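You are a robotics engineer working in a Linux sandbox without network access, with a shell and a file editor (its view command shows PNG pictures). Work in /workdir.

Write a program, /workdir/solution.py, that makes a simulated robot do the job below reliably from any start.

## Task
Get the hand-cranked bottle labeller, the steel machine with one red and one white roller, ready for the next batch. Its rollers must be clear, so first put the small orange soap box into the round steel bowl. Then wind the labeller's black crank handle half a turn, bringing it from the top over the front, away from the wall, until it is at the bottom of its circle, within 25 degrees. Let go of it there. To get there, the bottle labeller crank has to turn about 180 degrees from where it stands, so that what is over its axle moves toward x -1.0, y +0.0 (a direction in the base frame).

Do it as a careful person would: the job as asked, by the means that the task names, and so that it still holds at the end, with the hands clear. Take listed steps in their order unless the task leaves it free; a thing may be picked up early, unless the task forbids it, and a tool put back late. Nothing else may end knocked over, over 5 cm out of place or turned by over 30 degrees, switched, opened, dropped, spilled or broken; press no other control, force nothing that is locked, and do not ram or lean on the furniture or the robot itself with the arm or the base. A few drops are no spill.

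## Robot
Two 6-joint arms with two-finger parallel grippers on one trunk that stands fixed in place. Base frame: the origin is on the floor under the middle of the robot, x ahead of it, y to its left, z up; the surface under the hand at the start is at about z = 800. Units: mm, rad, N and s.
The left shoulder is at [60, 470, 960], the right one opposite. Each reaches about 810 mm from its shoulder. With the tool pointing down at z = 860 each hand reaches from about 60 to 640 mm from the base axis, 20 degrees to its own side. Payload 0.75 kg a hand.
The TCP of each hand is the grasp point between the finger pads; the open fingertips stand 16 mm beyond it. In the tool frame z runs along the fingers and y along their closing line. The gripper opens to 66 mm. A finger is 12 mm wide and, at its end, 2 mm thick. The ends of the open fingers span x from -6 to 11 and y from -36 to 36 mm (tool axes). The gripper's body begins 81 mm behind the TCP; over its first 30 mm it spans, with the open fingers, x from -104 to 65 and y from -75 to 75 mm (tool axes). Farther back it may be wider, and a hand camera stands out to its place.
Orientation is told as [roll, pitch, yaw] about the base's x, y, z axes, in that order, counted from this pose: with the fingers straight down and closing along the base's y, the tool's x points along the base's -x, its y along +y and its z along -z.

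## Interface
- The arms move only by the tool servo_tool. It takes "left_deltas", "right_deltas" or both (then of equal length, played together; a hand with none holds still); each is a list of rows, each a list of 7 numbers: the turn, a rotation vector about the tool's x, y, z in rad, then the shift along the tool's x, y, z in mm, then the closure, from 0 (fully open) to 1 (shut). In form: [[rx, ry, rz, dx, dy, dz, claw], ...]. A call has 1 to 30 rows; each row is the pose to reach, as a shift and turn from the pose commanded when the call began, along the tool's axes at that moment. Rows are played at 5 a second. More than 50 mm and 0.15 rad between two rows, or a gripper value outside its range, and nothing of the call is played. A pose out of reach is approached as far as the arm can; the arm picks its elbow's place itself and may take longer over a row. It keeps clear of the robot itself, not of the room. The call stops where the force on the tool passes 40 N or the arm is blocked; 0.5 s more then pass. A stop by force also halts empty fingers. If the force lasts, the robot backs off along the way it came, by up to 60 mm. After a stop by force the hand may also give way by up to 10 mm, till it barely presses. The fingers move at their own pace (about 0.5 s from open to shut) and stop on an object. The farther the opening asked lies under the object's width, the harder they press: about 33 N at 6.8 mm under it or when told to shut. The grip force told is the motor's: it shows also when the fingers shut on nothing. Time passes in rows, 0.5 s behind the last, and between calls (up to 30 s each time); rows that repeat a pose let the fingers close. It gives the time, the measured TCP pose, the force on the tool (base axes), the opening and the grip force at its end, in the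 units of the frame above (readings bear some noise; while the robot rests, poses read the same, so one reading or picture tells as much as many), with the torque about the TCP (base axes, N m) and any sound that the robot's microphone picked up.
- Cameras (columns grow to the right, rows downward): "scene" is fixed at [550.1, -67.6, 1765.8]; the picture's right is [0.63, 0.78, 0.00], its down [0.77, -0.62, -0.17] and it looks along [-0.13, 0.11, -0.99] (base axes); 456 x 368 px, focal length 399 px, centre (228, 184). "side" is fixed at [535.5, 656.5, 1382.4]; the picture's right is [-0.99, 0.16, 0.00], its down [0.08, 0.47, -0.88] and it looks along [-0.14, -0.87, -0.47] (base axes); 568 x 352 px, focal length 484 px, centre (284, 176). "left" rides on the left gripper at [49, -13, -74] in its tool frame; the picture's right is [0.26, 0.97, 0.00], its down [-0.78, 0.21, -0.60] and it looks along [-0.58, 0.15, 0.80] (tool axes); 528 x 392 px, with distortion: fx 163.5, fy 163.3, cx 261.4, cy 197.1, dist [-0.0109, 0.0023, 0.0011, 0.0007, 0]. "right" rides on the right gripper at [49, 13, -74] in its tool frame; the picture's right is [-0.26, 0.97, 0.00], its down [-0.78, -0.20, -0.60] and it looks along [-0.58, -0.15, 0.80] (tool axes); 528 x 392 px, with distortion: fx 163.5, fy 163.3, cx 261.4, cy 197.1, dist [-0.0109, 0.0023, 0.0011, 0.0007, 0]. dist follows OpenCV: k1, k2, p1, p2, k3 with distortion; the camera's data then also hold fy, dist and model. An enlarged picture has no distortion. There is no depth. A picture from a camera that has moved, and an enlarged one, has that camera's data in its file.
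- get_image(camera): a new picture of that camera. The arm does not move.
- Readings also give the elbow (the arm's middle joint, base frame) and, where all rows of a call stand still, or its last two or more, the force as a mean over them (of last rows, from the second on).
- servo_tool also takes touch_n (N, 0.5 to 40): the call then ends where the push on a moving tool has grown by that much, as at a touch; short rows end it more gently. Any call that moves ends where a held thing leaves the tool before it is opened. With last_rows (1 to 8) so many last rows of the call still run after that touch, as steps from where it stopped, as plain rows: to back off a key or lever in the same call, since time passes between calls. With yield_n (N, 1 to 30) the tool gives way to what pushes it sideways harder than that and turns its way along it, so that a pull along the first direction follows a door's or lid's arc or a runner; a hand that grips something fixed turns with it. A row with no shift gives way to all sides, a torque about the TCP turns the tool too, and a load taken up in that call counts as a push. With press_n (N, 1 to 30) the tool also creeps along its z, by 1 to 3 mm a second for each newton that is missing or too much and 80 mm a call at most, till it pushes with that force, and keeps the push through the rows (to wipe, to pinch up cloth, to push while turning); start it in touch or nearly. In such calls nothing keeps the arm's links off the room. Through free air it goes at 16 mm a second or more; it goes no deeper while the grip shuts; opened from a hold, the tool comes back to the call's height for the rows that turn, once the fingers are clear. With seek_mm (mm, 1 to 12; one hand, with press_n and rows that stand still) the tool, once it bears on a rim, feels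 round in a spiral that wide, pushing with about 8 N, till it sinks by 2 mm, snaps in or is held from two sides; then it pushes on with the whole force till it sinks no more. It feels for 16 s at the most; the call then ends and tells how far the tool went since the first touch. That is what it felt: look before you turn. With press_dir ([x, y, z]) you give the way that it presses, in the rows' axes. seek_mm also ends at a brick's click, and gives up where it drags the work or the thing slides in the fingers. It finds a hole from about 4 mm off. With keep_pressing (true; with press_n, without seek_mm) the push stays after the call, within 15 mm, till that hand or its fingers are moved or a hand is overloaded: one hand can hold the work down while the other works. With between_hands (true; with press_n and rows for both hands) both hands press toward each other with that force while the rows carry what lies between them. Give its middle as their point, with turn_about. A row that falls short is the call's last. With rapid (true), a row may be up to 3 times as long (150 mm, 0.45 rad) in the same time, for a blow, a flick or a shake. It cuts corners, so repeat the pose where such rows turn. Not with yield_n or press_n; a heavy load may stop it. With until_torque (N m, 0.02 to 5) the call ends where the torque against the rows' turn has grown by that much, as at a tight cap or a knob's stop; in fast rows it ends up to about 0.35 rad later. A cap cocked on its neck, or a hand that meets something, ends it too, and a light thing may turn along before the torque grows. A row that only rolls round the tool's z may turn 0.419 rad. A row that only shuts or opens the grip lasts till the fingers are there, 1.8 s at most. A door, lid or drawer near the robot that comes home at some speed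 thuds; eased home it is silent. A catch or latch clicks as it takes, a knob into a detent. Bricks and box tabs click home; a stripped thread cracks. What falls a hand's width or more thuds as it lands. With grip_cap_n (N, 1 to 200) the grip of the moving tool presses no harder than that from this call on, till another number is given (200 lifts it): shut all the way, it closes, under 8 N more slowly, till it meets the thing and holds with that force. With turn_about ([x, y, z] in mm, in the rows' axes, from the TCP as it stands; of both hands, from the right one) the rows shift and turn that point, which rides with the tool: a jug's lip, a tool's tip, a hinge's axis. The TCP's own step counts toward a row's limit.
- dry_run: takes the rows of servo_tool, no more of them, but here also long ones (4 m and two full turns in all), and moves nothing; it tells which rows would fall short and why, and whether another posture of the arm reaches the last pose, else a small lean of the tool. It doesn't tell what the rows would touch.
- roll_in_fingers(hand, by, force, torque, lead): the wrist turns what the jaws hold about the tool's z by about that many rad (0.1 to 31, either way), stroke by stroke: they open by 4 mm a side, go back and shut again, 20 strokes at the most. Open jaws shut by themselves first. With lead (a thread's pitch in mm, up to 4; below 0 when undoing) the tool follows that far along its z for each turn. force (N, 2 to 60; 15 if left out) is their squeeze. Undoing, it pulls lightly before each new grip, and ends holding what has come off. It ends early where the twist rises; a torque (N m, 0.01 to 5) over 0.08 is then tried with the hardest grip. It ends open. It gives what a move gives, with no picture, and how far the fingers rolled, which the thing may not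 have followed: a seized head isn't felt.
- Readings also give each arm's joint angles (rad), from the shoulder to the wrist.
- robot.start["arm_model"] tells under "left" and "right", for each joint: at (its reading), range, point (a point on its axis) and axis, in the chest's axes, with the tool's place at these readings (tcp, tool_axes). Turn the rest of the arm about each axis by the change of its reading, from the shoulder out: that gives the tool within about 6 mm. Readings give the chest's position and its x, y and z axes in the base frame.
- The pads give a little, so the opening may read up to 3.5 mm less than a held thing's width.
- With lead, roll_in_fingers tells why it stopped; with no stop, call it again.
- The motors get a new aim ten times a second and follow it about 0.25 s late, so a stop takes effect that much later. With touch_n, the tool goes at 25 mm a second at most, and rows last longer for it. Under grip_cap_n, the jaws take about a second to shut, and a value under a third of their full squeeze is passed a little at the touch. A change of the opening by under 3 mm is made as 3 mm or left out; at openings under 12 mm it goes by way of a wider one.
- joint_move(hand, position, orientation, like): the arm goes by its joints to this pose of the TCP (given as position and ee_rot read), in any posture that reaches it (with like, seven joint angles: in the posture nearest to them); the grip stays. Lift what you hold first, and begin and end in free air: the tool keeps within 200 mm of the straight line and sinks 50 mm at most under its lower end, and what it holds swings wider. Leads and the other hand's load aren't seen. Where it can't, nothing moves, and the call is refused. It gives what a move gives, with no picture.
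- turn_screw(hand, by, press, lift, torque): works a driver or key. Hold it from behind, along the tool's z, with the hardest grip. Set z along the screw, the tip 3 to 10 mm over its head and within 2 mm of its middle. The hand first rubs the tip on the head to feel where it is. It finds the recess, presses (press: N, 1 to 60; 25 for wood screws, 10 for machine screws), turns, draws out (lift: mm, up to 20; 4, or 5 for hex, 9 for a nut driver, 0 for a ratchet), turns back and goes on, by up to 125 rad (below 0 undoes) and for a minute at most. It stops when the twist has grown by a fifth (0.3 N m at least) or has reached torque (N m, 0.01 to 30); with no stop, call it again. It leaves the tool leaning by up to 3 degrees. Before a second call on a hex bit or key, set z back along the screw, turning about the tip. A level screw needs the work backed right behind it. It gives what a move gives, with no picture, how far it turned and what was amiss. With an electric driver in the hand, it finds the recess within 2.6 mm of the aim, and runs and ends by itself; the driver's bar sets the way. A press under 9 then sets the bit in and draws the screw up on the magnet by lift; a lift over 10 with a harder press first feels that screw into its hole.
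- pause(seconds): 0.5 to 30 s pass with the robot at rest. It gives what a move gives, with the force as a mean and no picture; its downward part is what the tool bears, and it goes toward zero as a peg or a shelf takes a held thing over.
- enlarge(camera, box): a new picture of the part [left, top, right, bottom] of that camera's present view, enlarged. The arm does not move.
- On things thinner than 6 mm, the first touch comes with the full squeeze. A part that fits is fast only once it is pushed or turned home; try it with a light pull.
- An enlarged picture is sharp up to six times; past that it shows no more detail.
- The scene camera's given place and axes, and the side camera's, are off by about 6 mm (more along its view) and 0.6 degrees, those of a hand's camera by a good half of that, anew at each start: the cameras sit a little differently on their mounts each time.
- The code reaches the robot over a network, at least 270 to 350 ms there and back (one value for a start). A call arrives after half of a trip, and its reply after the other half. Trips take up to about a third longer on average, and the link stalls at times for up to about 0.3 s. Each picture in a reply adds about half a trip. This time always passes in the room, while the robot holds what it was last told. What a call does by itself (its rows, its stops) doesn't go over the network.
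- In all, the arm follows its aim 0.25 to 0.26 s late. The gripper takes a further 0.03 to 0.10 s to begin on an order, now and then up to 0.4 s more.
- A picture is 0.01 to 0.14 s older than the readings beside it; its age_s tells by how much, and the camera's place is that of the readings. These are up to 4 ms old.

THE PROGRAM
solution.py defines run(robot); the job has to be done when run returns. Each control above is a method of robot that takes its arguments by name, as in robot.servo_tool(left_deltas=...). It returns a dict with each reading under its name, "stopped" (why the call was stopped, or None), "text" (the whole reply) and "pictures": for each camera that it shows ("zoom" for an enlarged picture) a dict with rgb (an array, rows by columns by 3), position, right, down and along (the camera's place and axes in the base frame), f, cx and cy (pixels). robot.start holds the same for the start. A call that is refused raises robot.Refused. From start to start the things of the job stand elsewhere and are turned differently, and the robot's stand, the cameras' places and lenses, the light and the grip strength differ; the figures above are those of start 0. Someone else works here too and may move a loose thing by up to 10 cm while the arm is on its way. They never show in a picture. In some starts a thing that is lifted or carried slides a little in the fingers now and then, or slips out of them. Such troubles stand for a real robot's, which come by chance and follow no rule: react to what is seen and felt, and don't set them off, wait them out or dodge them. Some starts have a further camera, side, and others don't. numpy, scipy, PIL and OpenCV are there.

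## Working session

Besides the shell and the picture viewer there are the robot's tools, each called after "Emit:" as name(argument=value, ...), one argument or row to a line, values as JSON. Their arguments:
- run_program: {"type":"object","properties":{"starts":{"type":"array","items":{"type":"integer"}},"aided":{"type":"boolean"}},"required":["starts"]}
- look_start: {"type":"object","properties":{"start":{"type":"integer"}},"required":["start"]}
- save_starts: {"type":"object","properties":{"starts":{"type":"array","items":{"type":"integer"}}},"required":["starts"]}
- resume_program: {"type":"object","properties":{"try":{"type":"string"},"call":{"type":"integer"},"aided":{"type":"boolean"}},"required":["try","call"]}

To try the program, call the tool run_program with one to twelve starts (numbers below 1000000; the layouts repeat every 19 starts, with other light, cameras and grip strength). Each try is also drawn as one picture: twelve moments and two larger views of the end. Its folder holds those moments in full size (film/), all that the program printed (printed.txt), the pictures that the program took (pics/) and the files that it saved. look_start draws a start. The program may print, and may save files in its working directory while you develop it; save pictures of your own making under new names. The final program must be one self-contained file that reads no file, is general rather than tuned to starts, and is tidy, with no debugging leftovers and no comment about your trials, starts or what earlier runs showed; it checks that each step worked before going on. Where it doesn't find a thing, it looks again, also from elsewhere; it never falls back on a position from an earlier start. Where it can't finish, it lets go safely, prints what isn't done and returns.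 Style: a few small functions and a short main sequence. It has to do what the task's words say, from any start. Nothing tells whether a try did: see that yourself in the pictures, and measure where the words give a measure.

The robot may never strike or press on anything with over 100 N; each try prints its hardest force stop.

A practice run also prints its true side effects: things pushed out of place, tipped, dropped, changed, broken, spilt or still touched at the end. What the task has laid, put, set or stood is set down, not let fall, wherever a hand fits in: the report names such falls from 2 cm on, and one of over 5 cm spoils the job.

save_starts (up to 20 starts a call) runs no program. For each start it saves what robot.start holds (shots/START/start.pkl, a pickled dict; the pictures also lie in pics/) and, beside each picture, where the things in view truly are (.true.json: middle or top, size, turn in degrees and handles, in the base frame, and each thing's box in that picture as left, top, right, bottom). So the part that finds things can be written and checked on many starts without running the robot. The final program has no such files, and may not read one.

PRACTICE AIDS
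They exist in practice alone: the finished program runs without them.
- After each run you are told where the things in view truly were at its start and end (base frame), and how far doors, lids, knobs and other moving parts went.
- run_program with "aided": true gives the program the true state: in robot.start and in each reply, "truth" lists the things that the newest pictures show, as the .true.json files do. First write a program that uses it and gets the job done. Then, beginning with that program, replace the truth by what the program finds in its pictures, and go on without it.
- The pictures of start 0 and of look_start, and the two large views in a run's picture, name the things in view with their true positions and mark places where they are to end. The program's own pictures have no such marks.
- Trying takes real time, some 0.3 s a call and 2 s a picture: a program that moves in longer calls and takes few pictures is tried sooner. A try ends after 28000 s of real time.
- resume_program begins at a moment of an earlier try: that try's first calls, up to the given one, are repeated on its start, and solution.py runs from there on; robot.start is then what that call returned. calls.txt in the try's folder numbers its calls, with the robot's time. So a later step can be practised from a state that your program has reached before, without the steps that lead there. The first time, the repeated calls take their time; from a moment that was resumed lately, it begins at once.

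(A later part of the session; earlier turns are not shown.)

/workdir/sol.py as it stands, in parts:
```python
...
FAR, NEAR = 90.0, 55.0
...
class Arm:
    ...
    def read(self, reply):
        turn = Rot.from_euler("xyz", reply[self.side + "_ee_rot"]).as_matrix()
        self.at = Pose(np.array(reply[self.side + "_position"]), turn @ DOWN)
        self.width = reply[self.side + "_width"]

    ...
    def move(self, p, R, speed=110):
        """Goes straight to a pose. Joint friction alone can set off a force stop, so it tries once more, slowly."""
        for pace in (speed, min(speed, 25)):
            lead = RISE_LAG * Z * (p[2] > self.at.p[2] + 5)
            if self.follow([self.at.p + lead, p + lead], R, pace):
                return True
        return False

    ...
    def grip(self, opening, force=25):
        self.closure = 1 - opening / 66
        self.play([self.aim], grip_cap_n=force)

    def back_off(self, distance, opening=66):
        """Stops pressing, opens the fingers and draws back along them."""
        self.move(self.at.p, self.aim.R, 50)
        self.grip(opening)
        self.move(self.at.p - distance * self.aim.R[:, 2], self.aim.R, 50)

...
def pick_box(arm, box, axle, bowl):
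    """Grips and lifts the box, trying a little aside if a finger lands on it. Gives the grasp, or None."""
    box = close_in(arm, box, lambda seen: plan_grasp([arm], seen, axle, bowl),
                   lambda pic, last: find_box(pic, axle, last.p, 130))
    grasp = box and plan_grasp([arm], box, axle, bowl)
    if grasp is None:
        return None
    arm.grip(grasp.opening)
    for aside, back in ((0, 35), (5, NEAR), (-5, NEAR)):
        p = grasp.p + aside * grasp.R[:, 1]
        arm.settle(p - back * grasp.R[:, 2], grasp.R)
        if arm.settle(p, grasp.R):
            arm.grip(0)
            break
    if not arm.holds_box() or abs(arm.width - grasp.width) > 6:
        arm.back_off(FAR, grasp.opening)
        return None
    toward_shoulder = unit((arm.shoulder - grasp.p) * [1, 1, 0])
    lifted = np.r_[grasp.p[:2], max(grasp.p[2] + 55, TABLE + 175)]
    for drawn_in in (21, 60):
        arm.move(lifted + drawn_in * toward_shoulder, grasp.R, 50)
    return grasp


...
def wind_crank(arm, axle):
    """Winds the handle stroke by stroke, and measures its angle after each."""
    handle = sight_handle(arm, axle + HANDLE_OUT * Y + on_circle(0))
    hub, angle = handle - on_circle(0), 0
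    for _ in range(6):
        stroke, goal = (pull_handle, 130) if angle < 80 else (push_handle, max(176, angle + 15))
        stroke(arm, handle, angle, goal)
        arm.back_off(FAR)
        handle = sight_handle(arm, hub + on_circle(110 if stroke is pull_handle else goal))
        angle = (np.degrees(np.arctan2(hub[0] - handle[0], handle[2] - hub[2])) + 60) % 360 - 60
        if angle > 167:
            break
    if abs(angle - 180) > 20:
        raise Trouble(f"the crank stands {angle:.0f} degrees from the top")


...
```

```bash
cd /workdir; python - <<'E'
s=open('sol.py').read()
def rep(a,b):
    global s
    assert s.count(a)==1,a
    s=s.replace(a,b)
rep("        arm.back_off(FAR)\n","        arm.back_off(42)\n        arm.grip(66)\n")
rep("        arm.back_off(FAR, grasp.opening)\n","        arm.back_off(grasp.opening)\n")
rep('''    def back_off(self, distance, opening=66):
        """Stops pressing, opens the fingers and draws back along them."""''','''    def back_off(self, opening):
        """Stops pressing, opens the fingers this wide and draws back along them."""''')
rep("self.move(self.at.p - distance * self.aim.R[:, 2], self.aim.R, 50)","self.move(self.at.p - FAR * self.aim.R[:, 2], self.aim.R, 50)")
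open('sol.py','w').write(s)
E
diff sol_v7.py sol.py; cat sol.py dev.py > solution.py
```

```text
308,309c308,309
<     def back_off(self, distance, opening=66):
<         """Stops pressing, opens the fingers and draws back along them."""
---
>     def back_off(self, opening):
>         """Stops pressing, opens the fingers this wide and draws back along them."""
312c312
<         self.move(self.at.p - distance * self.aim.R[:, 2], self.aim.R, 50)
---
>         self.move(self.at.p - FAR * self.aim.R[:, 2], self.aim.R, 50)
408c408
<         arm.back_off(FAR, grasp.opening)
---
>         arm.back_off(grasp.opening)
531c531,532
<         arm.back_off(FAR)
---
>         arm.back_off(42)
>         arm.grip(66)
```

Emit:
run_program(
  starts=[700020,700001],
)

```text
start 700020: the program ran to its end; ended at 125 s after 61 calls; force stops 0; side effects: none; picture: runs/038_start700020/film.png
truly, at the start (base frame, mm): picked soap box middle [678.0, -80.0, 917.0], turned 180.0 degrees; steel wash bowl middle [510.0, 10.0, 838.0], turned -56.0 degrees; bottle labeller crank middle [698.0, -51.0, 886.0], turned to 0.0 degrees (shut 0.0, open 360.0); unstamped soap bar middle [360.0, -178.0, 812.0], turned -90.0 degrees; unstamped soap bar middle [360.0, -263.0, 812.0], turned -90.0 degrees; unstamped soap bar middle [360.0, -348.0, 812.0], turned -90.0 degrees; bottle labeller idle roller middle [658.0, -80.0, 875.0], turned to 9.6 degrees (shut 0.0, open 360.0); coaster blank middle [360.0, -488.0, 803.0], turned -90.0 degrees; soap stamping press handle middle [731.0, -300.0, 973.0], turned to -0.0 degrees (shut 0.0, open 40.0)
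truly, at the end (base frame, mm): picked soap box middle [509.0, 18.0, 839.0], turned -132.0 degrees; steel wash bowl middle [508.0, 10.0, 838.0], turned -55.0 degrees; bottle labeller crank middle [696.0, -51.0, 864.0], turned to 170.1 degrees (shut 0.0, open 360.0); unstamped soap bar middle [360.0, -348.0, 812.0], turned -90.0 degrees; unstamped soap bar middle [360.0, -263.0, 812.0], turned -90.0 degrees; unstamped soap bar middle [360.0, -178.0, 812.0], turned -90.0 degrees; coaster blank middle [360.0, -488.0, 803.0], turned -90.0 degrees; coaster blank middle [360.0, -598.0, 803.0], turned -90.0 degrees; soap stamping press handle middle [731.0, -300.0, 973.0], turned to -0.0 degrees (shut 0.0, open 40.0)
truly, parts that move: bottle labeller crank turns from 0 (shut) to 360 (open) degrees: 0 at the start, 0 to 170.1 on the way, 170.1 at the end; bottle labeller idle roller turns from 0 (shut) to 360 (open) degrees: 9.6 at the start, 9.6 to 11.3 on the way, 11.3 at the end; soap stamping press handle turns from 0 (shut) to 40 (open) degrees: -0 at the start, -0 to -0 on the way, -0 at the end; coaster heat press handle turns from 0 (shut) to 40 (open) degrees: -0 at the start, -0 to -0 on the way, -0 at the end; room light switch rocker turns from -7 (shut) to 7 (open) degrees: 7 at the start, 7 to 7 on the way, 7 at the end
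Done: the soap box is in the bowl and the crank handle is at the bottom.

start 700001: the program ran to its end; ended at 128 s after 62 calls; force stops 0; side effects: none; picture: runs/038_start700001/film.png
truly, at the start (base frame, mm): picked soap box middle [678.0, -80.0, 917.0], turned 180.0 degrees; steel wash bowl middle [510.0, 10.0, 838.0], turned -56.0 degrees; bottle labeller crank middle [698.0, -51.0, 886.0], turned to 0.0 degrees (shut 0.0, open 360.0); unstamped soap bar middle [360.0, -178.0, 812.0], turned -90.0 degrees; unstamped soap bar middle [360.0, -263.0, 812.0], turned -90.0 degrees; unstamped soap bar middle [360.0, -348.0, 812.0], turned -90.0 degrees; bottle labeller idle roller middle [658.0, -80.0, 875.0], turned to 9.6 degrees (shut 0.0, open 360.0)
truly, at the end (base frame, mm): picked soap box middle [512.0, 26.0, 839.0], turned -131.0 degrees; steel wash bowl middle [510.0, 10.0, 838.0], turned -56.0 degrees; bottle labeller crank middle [697.0, -51.0, 864.0], turned to 175.7 degrees (shut 0.0, open 360.0); unstamped soap bar middle [360.0, -348.0, 812.0], turned -90.0 degrees; unstamped soap bar middle [360.0, -263.0, 812.0], turned -90.0 degrees; unstamped soap bar middle [360.0, -178.0, 812.0], turned -90.0 degrees; coaster blank middle [360.0, -488.0, 803.0], turned -90.0 degrees; coaster blank middle [360.0, -598.0, 803.0], turned -90.0 degrees; soap stamping press handle middle [731.0, -300.0, 973.0], turned to -0.0 degrees (shut 0.0, open 40.0)
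truly, parts that move: bottle labeller crank turns from 0 (shut) to 360 (open) degrees: 0 at the start, 0 to 175.7 on the way, 175.7 at the end; bottle labeller idle roller turns from 0 (shut) to 360 (open) degrees: 9.6 at the start, 9.6 to 12.1 on the way, 12.1 at the end; soap stamping press handle turns from 0 (shut) to 40 (open) degrees: -0 at the start, -0 to -0 on the way, -0 at the end; coaster heat press handle turns from 0 (shut) to 40 (open) degrees: -0 at the start, -0 to -0 on the way, -0 at the end; room light switch rocker turns from -7 (shut) to 7 (open) degrees: 7 at the start, 7 to 7 on the way, 7 at the end
Done: the soap box is in the bowl and the crank handle is at the bottom.
```

```bash
cd /workdir; cp sol.py sol_v8.py; cp sol.py solution.py; awk 'length>120' solution.py; grep -c "open(\|truth\|pickle" solution.py; md5sum solution.py
```

```text
0
ff94958e9fba6575c23f61fe29381aa9  solution.py
```

Emit:
run_program(
  starts=[700021,700022,700023,700024,700025,700026,700027,700028,700029,700030],
)

```text
start 700021: the program ran to its end; ended at 124 s after 62 calls; force stops 0; side effects: none; picture: runs/039_start700021/film.png
truly, at the start (base frame, mm): picked soap box middle [678.0, -80.0, 917.0], turned -180.0 degrees; steel wash bowl middle [426.0, -50.0, 838.0], turned 9.0 degrees; bottle labeller crank middle [698.0, -51.0, 886.0], turned to 0.0 degrees (shut 0.0, open 360.0); unstamped soap bar middle [360.0, -255.0, 812.0], turned -90.0 degrees; unstamped soap bar middle [360.0, -340.0, 812.0], turned -90.0 degrees; unstamped soap bar middle [360.0, -425.0, 812.0], turned -90.0 degrees; bottle labeller idle roller middle [658.0, -80.0, 875.0], turned to 9.6 degrees (shut 0.0, open 360.0)
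truly, at the end (base frame, mm): picked soap box middle [431.0, -50.0, 839.0], turned -131.0 degrees; steel wash bowl middle [426.0, -50.0, 838.0], turned 9.0 degrees; bottle labeller crank middle [699.0, -51.0, 864.0], turned to 184.3 degrees (shut 0.0, open 360.0); unstamped soap bar middle [360.0, -340.0, 812.0], turned -90.0 degrees; unstamped soap bar middle [360.0, -255.0, 812.0], turned -90.0 degrees; unstamped soap bar middle [360.0, -425.0, 812.0], turned -90.0 degrees; coaster blank middle [360.0, -565.0, 803.0], turned -90.0 degrees; soap stamping press handle middle [731.0, -300.0, 973.0], turned to -0.0 degrees (shut 0.0, open 40.0)
truly, parts that move: bottle labeller crank turns from 0 (shut) to 360 (open) degrees: 0 at the start, 0 to 184.3 on the way, 184.3 at the end; bottle labeller idle roller turns from 0 (shut) to 360 (open) degrees: 9.6 at the start, 9.6 to 17.4 on the way, 17.4 at the end; soap stamping press handle turns from 0 (shut) to 40 (open) degrees: -0 at the start, -0 to -0 on the way, -0 at the end; coaster heat press handle turns from 0 (shut) to 40 (open) degrees: -0 at the start, -0 to -0 on the way, -0 at the end; room light switch rocker turns from -7 (shut) to 7 (open) degrees: 7 at the start, 7 to 7 on the way, 7 at the end
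Done: the soap box is in the bowl and the crank handle is at the bottom.

start 700022: the program ran to its end; ended at 126 s after 63 calls; force stops 0; side effects: none; picture: runs/039_start700022/film.png
truly, at the start (base frame, mm): picked soap box middle [628.0, -30.0, 917.0], turned 180.0 degrees; steel wash bowl middle [419.0, 26.0, 838.0], turned -179.0 degrees; bottle labeller crank middle [648.0, -1.0, 886.0], turned to 0.0 degrees (shut 0.0, open 360.0); plain gift card case middle [310.0, -770.0, 811.0], turned -90.0 degrees; coaster blank middle [256.0, -580.0, 803.0], turned -90.0 degrees; plain gift card case middle [310.0, -880.0, 811.0], turned -90.0 degrees; hot foil press power switch middle [586.0, -712.0, 828.0], turned to -7.0 degrees (shut -7.0, open 7.0); hot foil press ram middle [625.0, -860.0, 948.0], slid to -0.0 (shut 0.0, open 50.0); coaster blank middle [256.0, -470.0, 803.0], turned -90.0 degrees; coaster heat press power switch middle [626.0, -575.0, 828.0], turned to -7.0 degrees (shut -7.0, open 7.0); bottle labeller idle roller middle [608.0, -30.0, 875.0], turned to 9.6 degrees (shut 0.0, open 360.0); hot foil press lever middle [702.0, -923.0, 1107.0], turned to -0.0 degrees (shut 0.0, open 80.0); coaster heat press handle middle [692.0, -460.0, 959.0], turned to -0.0 degrees (shut 0.0, open 40.0); badge blank middle [310.0, -1010.0, 804.0], turned -90.0 degrees
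truly, at the end (base frame, mm): picked soap box middle [429.0, 30.0, 839.0], turned -127.0 degrees; steel wash bowl middle [419.0, 26.0, 838.0], turned -179.0 degrees; bottle labeller crank middle [649.0, -1.0, 864.0], turned to 183.5 degrees (shut 0.0, open 360.0); unstamped soap bar middle [256.0, -330.0, 812.0], turned -90.0 degrees; unstamped soap bar middle [256.0, -245.0, 812.0], turned -90.0 degrees; coaster blank middle [256.0, -470.0, 803.0], turned -90.0 degrees; unstamped soap bar middle [256.0, -160.0, 812.0], turned -90.0 degrees; coaster blank middle [256.0, -580.0, 803.0], turned -90.0 degrees; soap stamping press handle middle [681.0, -250.0, 973.0], turned to -0.0 degrees (shut 0.0, open 40.0); coaster heat press handle middle [692.0, -460.0, 959.0], turned to -0.0 degrees (shut 0.0, open 40.0)
truly, parts that move: bottle labeller crank turns from 0 (shut) to 360 (open) degrees: 0 at the start, 0 to 183.5 on the way, 183.5 at the end; hot foil press power switch turns from -7 (shut) to 7 (open) degrees: -7 at the start, -7 to -7 on the way, -7 at the end; hot foil press ram slides from 0 (shut) to 50 (open) mm: -0 at the start, -0 to -0 on the way, -0 at the end; coaster heat press power switch turns from -7 (shut) to 7 (open) degrees: -7 at the start, -7 to -7 on the way, -7 at the end; bottle labeller idle roller turns from 0 (shut) to 360 (open) degrees: 9.6 at the start, 9.6 to 17.1 on the way, 17.1 at the end; hot foil press lever turns from 0 (shut) to 80 (open) degrees: -0 at the start, -0 to -0 on the way, -0 at the end; coaster heat press handle turns from 0 (shut) to 40 (open) degrees: -0 at the start, -0 to -0 on the way, -0 at the end; soap stamping press handle turns from 0 (shut) to 40 (open) degrees: -0 at the start, -0 to -0 on the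 way, -0 at the end
Done: the soap box is in the bowl and the crank handle is at the bottom.

start 700023: the program ran to its end; ended at 119 s after 61 calls; force stops 0; side effects: none; picture: runs/039_start700023/film.png
truly, at the start (base frame, mm): picked soap box middle [678.0, -80.0, 917.0], turned 180.0 degrees; steel wash bowl middle [466.0, -44.0, 838.0], turned 81.0 degrees; bottle labeller crank middle [698.0, -51.0, 886.0], turned to 0.0 degrees (shut 0.0, open 360.0); unstamped soap bar middle [360.0, -257.0, 812.0], turned -90.0 degrees; unstamped soap bar middle [360.0, -342.0, 812.0], turned -90.0 degrees; unstamped soap bar middle [360.0, -427.0, 812.0], turned -90.0 degrees; bottle labeller idle roller middle [658.0, -80.0, 875.0], turned to 9.6 degrees (shut 0.0, open 360.0)
truly, at the end (base frame, mm): picked soap box middle [474.0, -48.0, 839.0], turned -134.0 degrees; steel wash bowl middle [466.0, -44.0, 838.0], turned 81.0 degrees; bottle labeller crank middle [701.0, -51.0, 865.0], turned to 194.3 degrees (shut 0.0, open 360.0); unstamped soap bar middle [360.0, -342.0, 812.0], turned -90.0 degrees; unstamped soap bar middle [360.0, -257.0, 812.0], turned -90.0 degrees; unstamped soap bar middle [360.0, -427.0, 812.0], turned -90.0 degrees; coaster blank middle [360.0, -567.0, 803.0], turned -90.0 degrees
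truly, parts that move: bottle labeller crank turns from 0 (shut) to 360 (open) degrees: 0 at the start, 0 to 194.3 on the way, 194.3 at the end; bottle labeller idle roller turns from 0 (shut) to 360 (open) degrees: 9.6 at the start, 8 to 9.6 on the way, 9 at the end; soap stamping press handle turns from 0 (shut) to 40 (open) degrees: -0 at the start, -0 to -0 on the way, -0 at the end; coaster heat press handle turns from 0 (shut) to 40 (open) degrees: -0 at the start, -0 to -0 on the way, -0 at the end; room light switch rocker turns from -7 (shut) to 7 (open) degrees: 7 at the start, 7 to 7 on the way, 7 at the end
Done: the soap box is in the bowl and the crank handle is at the bottom.

start 700024: the program ran to its end; ended at 148 s after 73 calls; force stops 0; side effects: none; picture: runs/039_start700024/film.png
truly, at the start (base frame, mm): picked soap box middle [678.0, -80.0, 917.0], turned 180.0 degrees; steel wash bowl middle [406.0, -26.0, 838.0], turned 172.0 degrees; bottle labeller crank middle [698.0, -51.0, 886.0], turned to 0.0 degrees (shut 0.0, open 360.0); unstamped soap bar middle [303.0, -210.0, 812.0], turned -90.0 degrees; unstamped soap bar middle [303.0, -295.0, 812.0], turned -90.0 degrees; unstamped soap bar middle [303.0, -380.0, 812.0], turned -90.0 degrees; bottle labeller idle roller middle [658.0, -80.0, 875.0], turned to 9.6 degrees (shut 0.0, open 360.0)
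truly, at the end (base frame, mm): picked soap box middle [418.0, -33.0, 839.0], turned -128.0 degrees; steel wash bowl middle [406.0, -26.0, 838.0], turned 172.0 degrees; bottle labeller crank middle [699.0, -51.0, 864.0], turned to 187.5 degrees (shut 0.0, open 360.0); unstamped soap bar middle [303.0, -295.0, 812.0], turned -90.0 degrees; unstamped soap bar middle [303.0, -380.0, 812.0], turned -90.0 degrees; unstamped soap bar middle [303.0, -210.0, 812.0], turned -90.0 degrees; coaster blank middle [303.0, -520.0, 803.0], turned -90.0 degrees; coaster blank middle [303.0, -630.0, 803.0], turned -90.0 degrees
truly, parts that move: bottle labeller crank turns from 0 (shut) to 360 (open) degrees: 0 at the start, 0 to 187.5 on the way, 187.5 at the end; bottle labeller idle roller turns from 0 (shut) to 360 (open) degrees: 9.6 at the start, 9.6 to 17.2 on the way, 17.2 at the end; soap stamping press handle turns from 0 (shut) to 40 (open) degrees: -0 at the start, -0 to -0 on the way, -0 at the end; coaster heat press handle turns from 0 (shut) to 40 (open) degrees: -0 at the start, -0 to -0 on the way, -0 at the end; room light switch rocker turns from -7 (shut) to 7 (open) degrees: 7 at the start, 7 to 7 on the way, 7 at the end
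Done: the soap box is in the bowl and the crank handle is at the bottom.

start 700025: the program ran to its end; ended at 123 s after 62 calls; force stops 0; side effects: none; picture: runs/039_start700025/film.png
truly, at the start (base frame, mm): picked soap box middle [678.0, -80.0, 917.0], turned 180.0 degrees; steel wash bowl middle [405.0, 17.0, 838.0], turned 176.0 degrees; bottle labeller crank middle [698.0, -51.0, 886.0], turned to 0.0 degrees (shut 0.0, open 360.0); unstamped soap bar middle [426.0, -210.0, 812.0], turned -90.0 degrees; unstamped soap bar middle [426.0, -295.0, 812.0], turned -90.0 degrees; unstamped soap bar middle [426.0, -380.0, 812.0], turned -90.0 degrees; bottle labeller idle roller middle [658.0, -80.0, 875.0], turned to 9.6 degrees (shut 0.0, open 360.0)
truly, at the end (base frame, mm): picked soap box middle [407.0, 13.0, 839.0], turned -125.0 degrees; steel wash bowl middle [405.0, 17.0, 838.0], turned 176.0 degrees; bottle labeller crank middle [700.0, -51.0, 865.0], turned to 191.1 degrees (shut 0.0, open 360.0); unstamped soap bar middle [426.0, -295.0, 812.0], turned -90.0 degrees; unstamped soap bar middle [426.0, -380.0, 812.0], turned -90.0 degrees; unstamped soap bar middle [426.0, -210.0, 812.0], turned -90.0 degrees; coaster blank middle [426.0, -520.0, 803.0], turned -90.0 degrees; coaster blank middle [426.0, -630.0, 803.0], turned -90.0 degrees
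truly, parts that move: bottle labeller crank turns from 0 (shut) to 360 (open) degrees: 0 at the start, 0 to 191.1 on the way, 191.1 at the end; bottle labeller idle roller turns from 0 (shut) to 360 (open) degrees: 9.6 at the start, 9.6 to 19.1 on the way, 19.1 at the end; soap stamping press handle turns from 0 (shut) to 40 (open) degrees: -0 at the start, -0 to -0 on the way, -0 at the end; coaster heat press handle turns from 0 (shut) to 40 (open) degrees: -0 at the start, -0 to -0 on the way, -0 at the end; room light switch rocker turns from -7 (shut) to 7 (open) degrees: 7 at the start, 7 to 7 on the way, 7 at the end
Done: the soap box is in the bowl and the crank handle is at the bottom.

start 700026: the program ran to its end; ended at 128 s after 61 calls; force stops 0; side effects: none; picture: runs/039_start700026/film.png
truly, at the start (base frame, mm): picked soap box middle [678.0, -80.0, 917.0], turned 180.0 degrees; steel wash bowl middle [464.0, 19.0, 838.0], turned 168.0 degrees; bottle labeller crank middle [698.0, -51.0, 886.0], turned to 0.0 degrees (shut 0.0, open 360.0); unstamped soap bar middle [453.0, -210.0, 812.0], turned -90.0 degrees; unstamped soap bar middle [453.0, -295.0, 812.0], turned -90.0 degrees; unstamped soap bar middle [453.0, -380.0, 812.0], turned -90.0 degrees; bottle labeller idle roller middle [658.0, -80.0, 875.0], turned to 9.6 degrees (shut 0.0, open 360.0)
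truly, at the end (base frame, mm): picked soap box middle [467.0, 32.0, 839.0], turned -127.0 degrees; steel wash bowl middle [464.0, 19.0, 838.0], turned 168.0 degrees; bottle labeller crank middle [698.0, -51.0, 864.0], turned to 177.5 degrees (shut 0.0, open 360.0); unstamped soap bar middle [453.0, -295.0, 812.0], turned -90.0 degrees; unstamped soap bar middle [453.0, -380.0, 812.0], turned -90.0 degrees; unstamped soap bar middle [453.0, -210.0, 812.0], turned -90.0 degrees; coaster blank middle [453.0, -520.0, 803.0], turned -90.0 degrees; coaster blank middle [453.0, -630.0, 803.0], turned -90.0 degrees; soap stamping press handle middle [731.0, -300.0, 973.0], turned to -0.0 degrees (shut 0.0, open 40.0)
truly, parts that move: bottle labeller crank turns from 0 (shut) to 360 (open) degrees: 0 at the start, 0 to 177.5 on the way, 177.5 at the end; bottle labeller idle roller turns from 0 (shut) to 360 (open) degrees: 9.6 at the start, 9.6 to 18.2 on the way, 18.2 at the end; soap stamping press handle turns from 0 (shut) to 40 (open) degrees: -0 at the start, -0 to -0 on the way, -0 at the end; coaster heat press handle turns from 0 (shut) to 40 (open) degrees: -0 at the start, -0 to -0 on the way, -0 at the end; room light switch rocker turns from -7 (shut) to 7 (open) degrees: 7 at the start, 7 to 7 on the way, 7 at the end
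Done: the soap box is in the bowl and the crank handle is at the bottom.

start 700027: the program ran to its end; ended at 129 s after 62 calls; force stops 0; side effects: none; picture: runs/039_start700027/film.png
truly, at the start (base frame, mm): picked soap box middle [678.0, -80.0, 917.0], turned 180.0 degrees; steel wash bowl middle [458.0, -51.0, 838.0], turned -100.0 degrees; bottle labeller crank middle [698.0, -51.0, 886.0], turned to 0.0 degrees (shut 0.0, open 360.0); unstamped soap bar middle [360.0, -276.0, 812.0], turned -90.0 degrees; unstamped soap bar middle [360.0, -361.0, 812.0], turned -90.0 degrees; bottle labeller idle roller middle [658.0, -80.0, 875.0], turned to 9.6 degrees (shut 0.0, open 360.0); unstamped soap bar middle [360.0, -446.0, 812.0], turned -90.0 degrees; soap stamping press handle middle [731.0, -300.0, 973.0], turned to -0.0 degrees (shut 0.0, open 40.0)
truly, at the end (base frame, mm): picked soap box middle [456.0, -56.0, 839.0], turned -132.0 degrees; steel wash bowl middle [458.0, -51.0, 838.0], turned -100.0 degrees; bottle labeller crank middle [698.0, -51.0, 864.0], turned to 178.1 degrees (shut 0.0, open 360.0); unstamped soap bar middle [360.0, -361.0, 812.0], turned -90.0 degrees; unstamped soap bar middle [360.0, -276.0, 812.0], turned -90.0 degrees; unstamped soap bar middle [360.0, -446.0, 812.0], turned -90.0 degrees; coaster blank middle [360.0, -586.0, 803.0], turned -90.0 degrees; soap stamping press handle middle [731.0, -300.0, 973.0], turned to -0.0 degrees (shut 0.0, open 40.0)
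truly, parts that move: bottle labeller crank turns from 0 (shut) to 360 (open) degrees: 0 at the start, 0 to 178.1 on the way, 178.1 at the end; bottle labeller idle roller turns from 0 (shut) to 360 (open) degrees: 9.6 at the start, 9.6 to 17 on the way, 17 at the end; soap stamping press handle turns from 0 (shut) to 40 (open) degrees: -0 at the start, -0 to -0 on the way, -0 at the end; coaster heat press handle turns from 0 (shut) to 40 (open) degrees: -0 at the start, -0 to -0 on the way, -0 at the end; room light switch rocker turns from -7 (shut) to 7 (open) degrees: 7 at the start, 7 to 7 on the way, 7 at the end
Done: the soap box is in the bowl and the crank handle is at the bottom.

start 700028: the program ran to its end; ended at 122 s after 62 calls; force stops 0; side effects: none; picture: runs/039_start700028/film.png
truly, at the start (base frame, mm): picked soap box middle [628.0, 70.0, 917.0], turned -180.0 degrees; steel wash bowl middle [460.0, -43.0, 838.0], turned 173.0 degrees; bottle labeller crank middle [648.0, 99.0, 886.0], turned to 0.0 degrees (shut 0.0, open 360.0); unstamped soap bar middle [310.0, -132.0, 812.0], turned -90.0 degrees; unstamped soap bar middle [310.0, -217.0, 812.0], turned -90.0 degrees; unstamped soap bar middle [310.0, -302.0, 812.0], turned -90.0 degrees; bottle labeller idle roller middle [608.0, 70.0, 875.0], turned to 9.6 degrees (shut 0.0, open 360.0); soap stamping press handle middle [681.0, -150.0, 973.0], turned to -0.0 degrees (shut 0.0, open 40.0)
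truly, at the end (base frame, mm): picked soap box middle [439.0, -43.0, 839.0], turned 127.0 degrees; steel wash bowl middle [460.0, -43.0, 838.0], turned 173.0 degrees; bottle labeller crank middle [648.0, 99.0, 864.0], turned to 180.7 degrees (shut 0.0, open 360.0); unstamped soap bar middle [310.0, -302.0, 812.0], turned -90.0 degrees; unstamped soap bar middle [310.0, -217.0, 812.0], turned -90.0 degrees; coaster blank middle [310.0, -442.0, 803.0], turned -90.0 degrees; unstamped soap bar middle [310.0, -132.0, 812.0], turned -90.0 degrees; coaster blank middle [310.0, -552.0, 803.0], turned -90.0 degrees; coaster heat press handle middle [692.0, -360.0, 959.0], turned to -0.0 degrees (shut 0.0, open 40.0); soap stamping press handle middle [681.0, -150.0, 973.0], turned to -0.0 degrees (shut 0.0, open 40.0); plain gift card case middle [310.0, -670.0, 811.0], turned -90.0 degrees; coaster heat press power switch middle [626.0, -475.0, 828.0], turned to -7.0 degrees (shut -7.0, open 7.0)
truly, parts that move: bottle labeller crank turns from 0 (shut) to 360 (open) degrees: 0 at the start, 0 to 180.7 on the way, 180.7 at the end; bottle labeller idle roller turns from 0 (shut) to 360 (open) degrees: 9.6 at the start, 9.6 to 9.8 on the way, 9.8 at the end; soap stamping press handle turns from 0 (shut) to 40 (open) degrees: -0 at the start, -0 to -0 on the way, -0 at the end; coaster heat press handle turns from 0 (shut) to 40 (open) degrees: -0 at the start, -0 to -0 on the way, -0 at the end; coaster heat press power switch turns from -7 (shut) to 7 (open) degrees: -7 at the start, -7 to -7 on the way, -7 at the end; room light switch rocker turns from -7 (shut) to 7 (open) degrees: 7 at the start, 7 to 7 on the way, 7 at the end
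Done: the soap box is in the bowl and the crank handle is at the bottom.

start 700029: the program ran to its end; ended at 122 s after 62 calls; force stops 0; side effects: none; picture: runs/039_start700029/film.png
truly, at the start (base frame, mm): picked soap box middle [628.0, -30.0, 917.0], turned 180.0 degrees; steel wash bowl middle [414.0, -34.0, 838.0], turned 30.0 degrees; bottle labeller crank middle [648.0, -1.0, 886.0], turned to 0.0 degrees (shut 0.0, open 360.0); unstamped soap bar middle [310.0, -207.0, 812.0], turned -90.0 degrees; unstamped soap bar middle [310.0, -292.0, 812.0], turned -90.0 degrees; unstamped soap bar middle [310.0, -377.0, 812.0], turned -90.0 degrees; bottle labeller idle roller middle [608.0, -30.0, 875.0], turned to 9.6 degrees (shut 0.0, open 360.0); soap stamping press handle middle [681.0, -250.0, 973.0], turned to -0.0 degrees (shut 0.0, open 40.0)
truly, at the end (base frame, mm): picked soap box middle [414.0, -35.0, 839.0], turned -131.0 degrees; steel wash bowl middle [414.0, -34.0, 838.0], turned 30.0 degrees; bottle labeller crank middle [647.0, -1.0, 864.0], turned to 174.8 degrees (shut 0.0, open 360.0); unstamped soap bar middle [310.0, -292.0, 812.0], turned -90.0 degrees; unstamped soap bar middle [310.0, -377.0, 812.0], turned -90.0 degrees; unstamped soap bar middle [310.0, -207.0, 812.0], turned -90.0 degrees; coaster blank middle [310.0, -517.0, 803.0], turned -90.0 degrees; soap stamping press handle middle [681.0, -250.0, 973.0], turned to -0.0 degrees (shut 0.0, open 40.0); coaster blank middle [310.0, -627.0, 803.0], turned -90.0 degrees; coaster heat press handle middle [692.0, -460.0, 959.0], turned to -0.0 degrees (shut 0.0, open 40.0)
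truly, parts that move: bottle labeller crank turns from 0 (shut) to 360 (open) degrees: 0 at the start, 0 to 174.8 on the way, 174.8 at the end; bottle labeller idle roller turns from 0 (shut) to 360 (open) degrees: 9.6 at the start, 9.6 to 17 on the way, 16.9 at the end; soap stamping press handle turns from 0 (shut) to 40 (open) degrees: -0 at the start, -0 to -0 on the way, -0 at the end; coaster heat press handle turns from 0 (shut) to 40 (open) degrees: -0 at the start, -0 to -0 on the way, -0 at the end; room light switch rocker turns from -7 (shut) to 7 (open) degrees: 7 at the start, 7 to 7 on the way, 7 at the end
Done: the soap box is in the bowl and the crank handle is at the bottom.

start 700030: the program ran to its end; ended at 124 s after 61 calls; force stops 0; side effects: none; picture: runs/039_start700030/film.png
truly, at the start (base frame, mm): picked soap box middle [678.0, -80.0, 917.0], turned 180.0 degrees; steel wash bowl middle [483.0, -35.0, 838.0], turned 118.0 degrees; bottle labeller crank middle [698.0, -51.0, 886.0], turned to 0.0 degrees (shut 0.0, open 360.0); unstamped soap bar middle [310.0, -210.0, 812.0], turned -90.0 degrees; unstamped soap bar middle [310.0, -295.0, 812.0], turned -90.0 degrees; unstamped soap bar middle [310.0, -380.0, 812.0], turned -90.0 degrees; bottle labeller idle roller middle [658.0, -80.0, 875.0], turned to 9.6 degrees (shut 0.0, open 360.0)
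truly, at the end (base frame, mm): picked soap box middle [490.0, -29.0, 839.0], turned -134.0 degrees; steel wash bowl middle [483.0, -35.0, 838.0], turned 118.0 degrees; bottle labeller crank middle [697.0, -51.0, 864.0], turned to 175.9 degrees (shut 0.0, open 360.0); unstamped soap bar middle [310.0, -295.0, 812.0], turned -90.0 degrees; unstamped soap bar middle [310.0, -380.0, 812.0], turned -90.0 degrees; unstamped soap bar middle [310.0, -210.0, 812.0], turned -90.0 degrees; coaster blank middle [310.0, -520.0, 803.0], turned -90.0 degrees; coaster blank middle [310.0, -630.0, 803.0], turned -90.0 degrees; soap stamping press handle middle [731.0, -300.0, 973.0], turned to -0.0 degrees (shut 0.0, open 40.0)
truly, parts that move: bottle labeller crank turns from 0 (shut) to 360 (open) degrees: 0 at the start, -0.1 to 175.9 on the way, 175.9 at the end; bottle labeller idle roller turns from 0 (shut) to 360 (open) degrees: 9.6 at the start, 9.6 to 14.1 on the way, 13.8 at the end; soap stamping press handle turns from 0 (shut) to 40 (open) degrees: -0 at the start, -0 to -0 on the way, -0 at the end; coaster heat press handle turns from 0 (shut) to 40 (open) degrees: -0 at the start, -0 to -0 on the way, -0 at the end; room light switch rocker turns from -7 (shut) to 7 (open) degrees: 7 at the start, 7 to 7 on the way, 7 at the end
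Done: the soap box is in the bowl and the crank handle is at the bottom.
```

```bash
cd /workdir; md5sum solution.py runs/039_start700030/solution.py
```

```text
ff94958e9fba6575c23f61fe29381aa9  solution.py
ff94958e9fba6575c23f61fe29381aa9  runs/039_start700030/solution.py
```

View /workdir/runs/039_start700023/film.png

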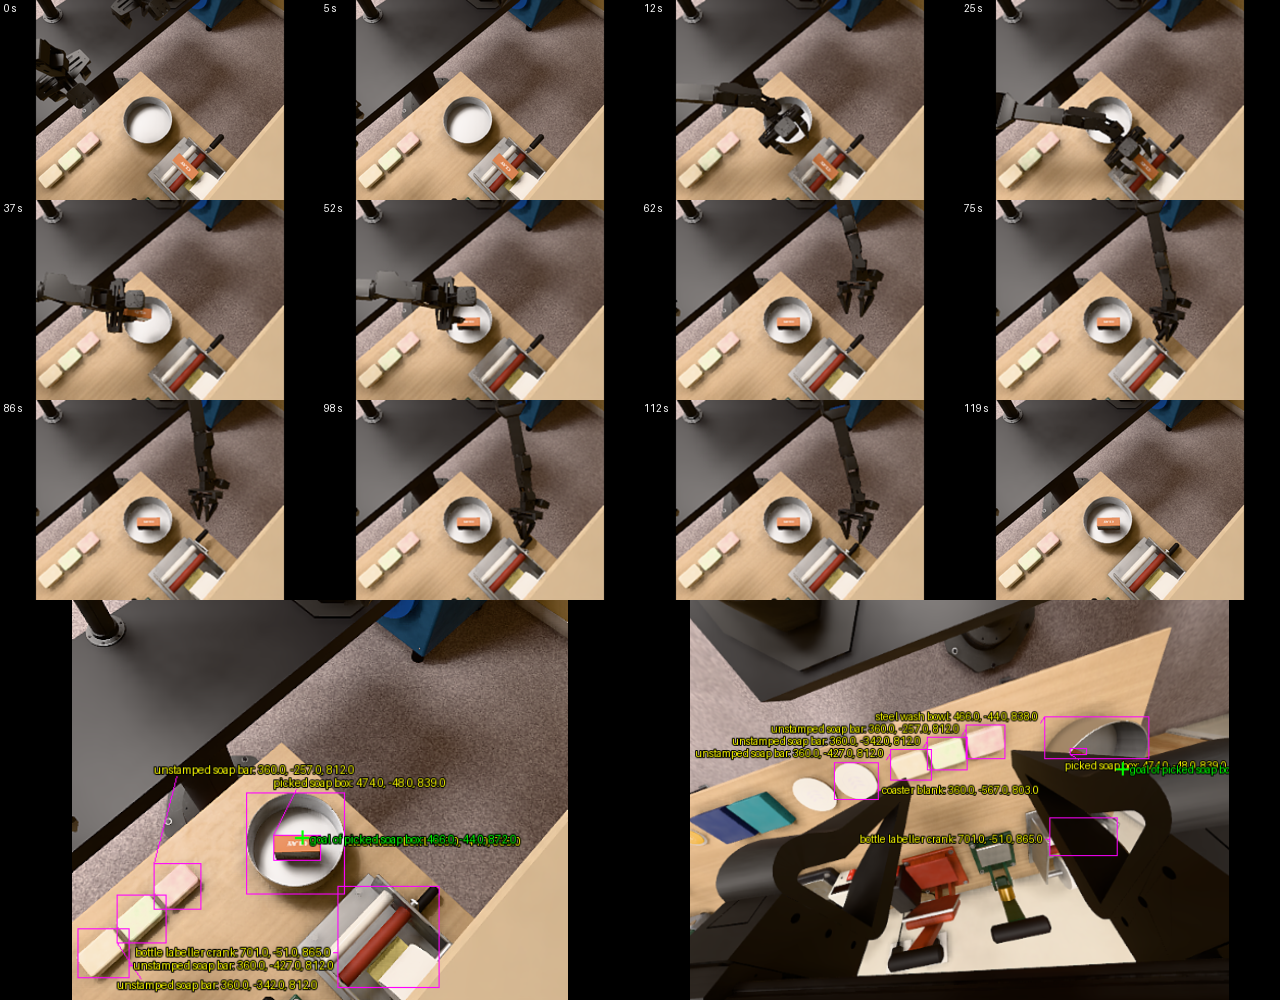

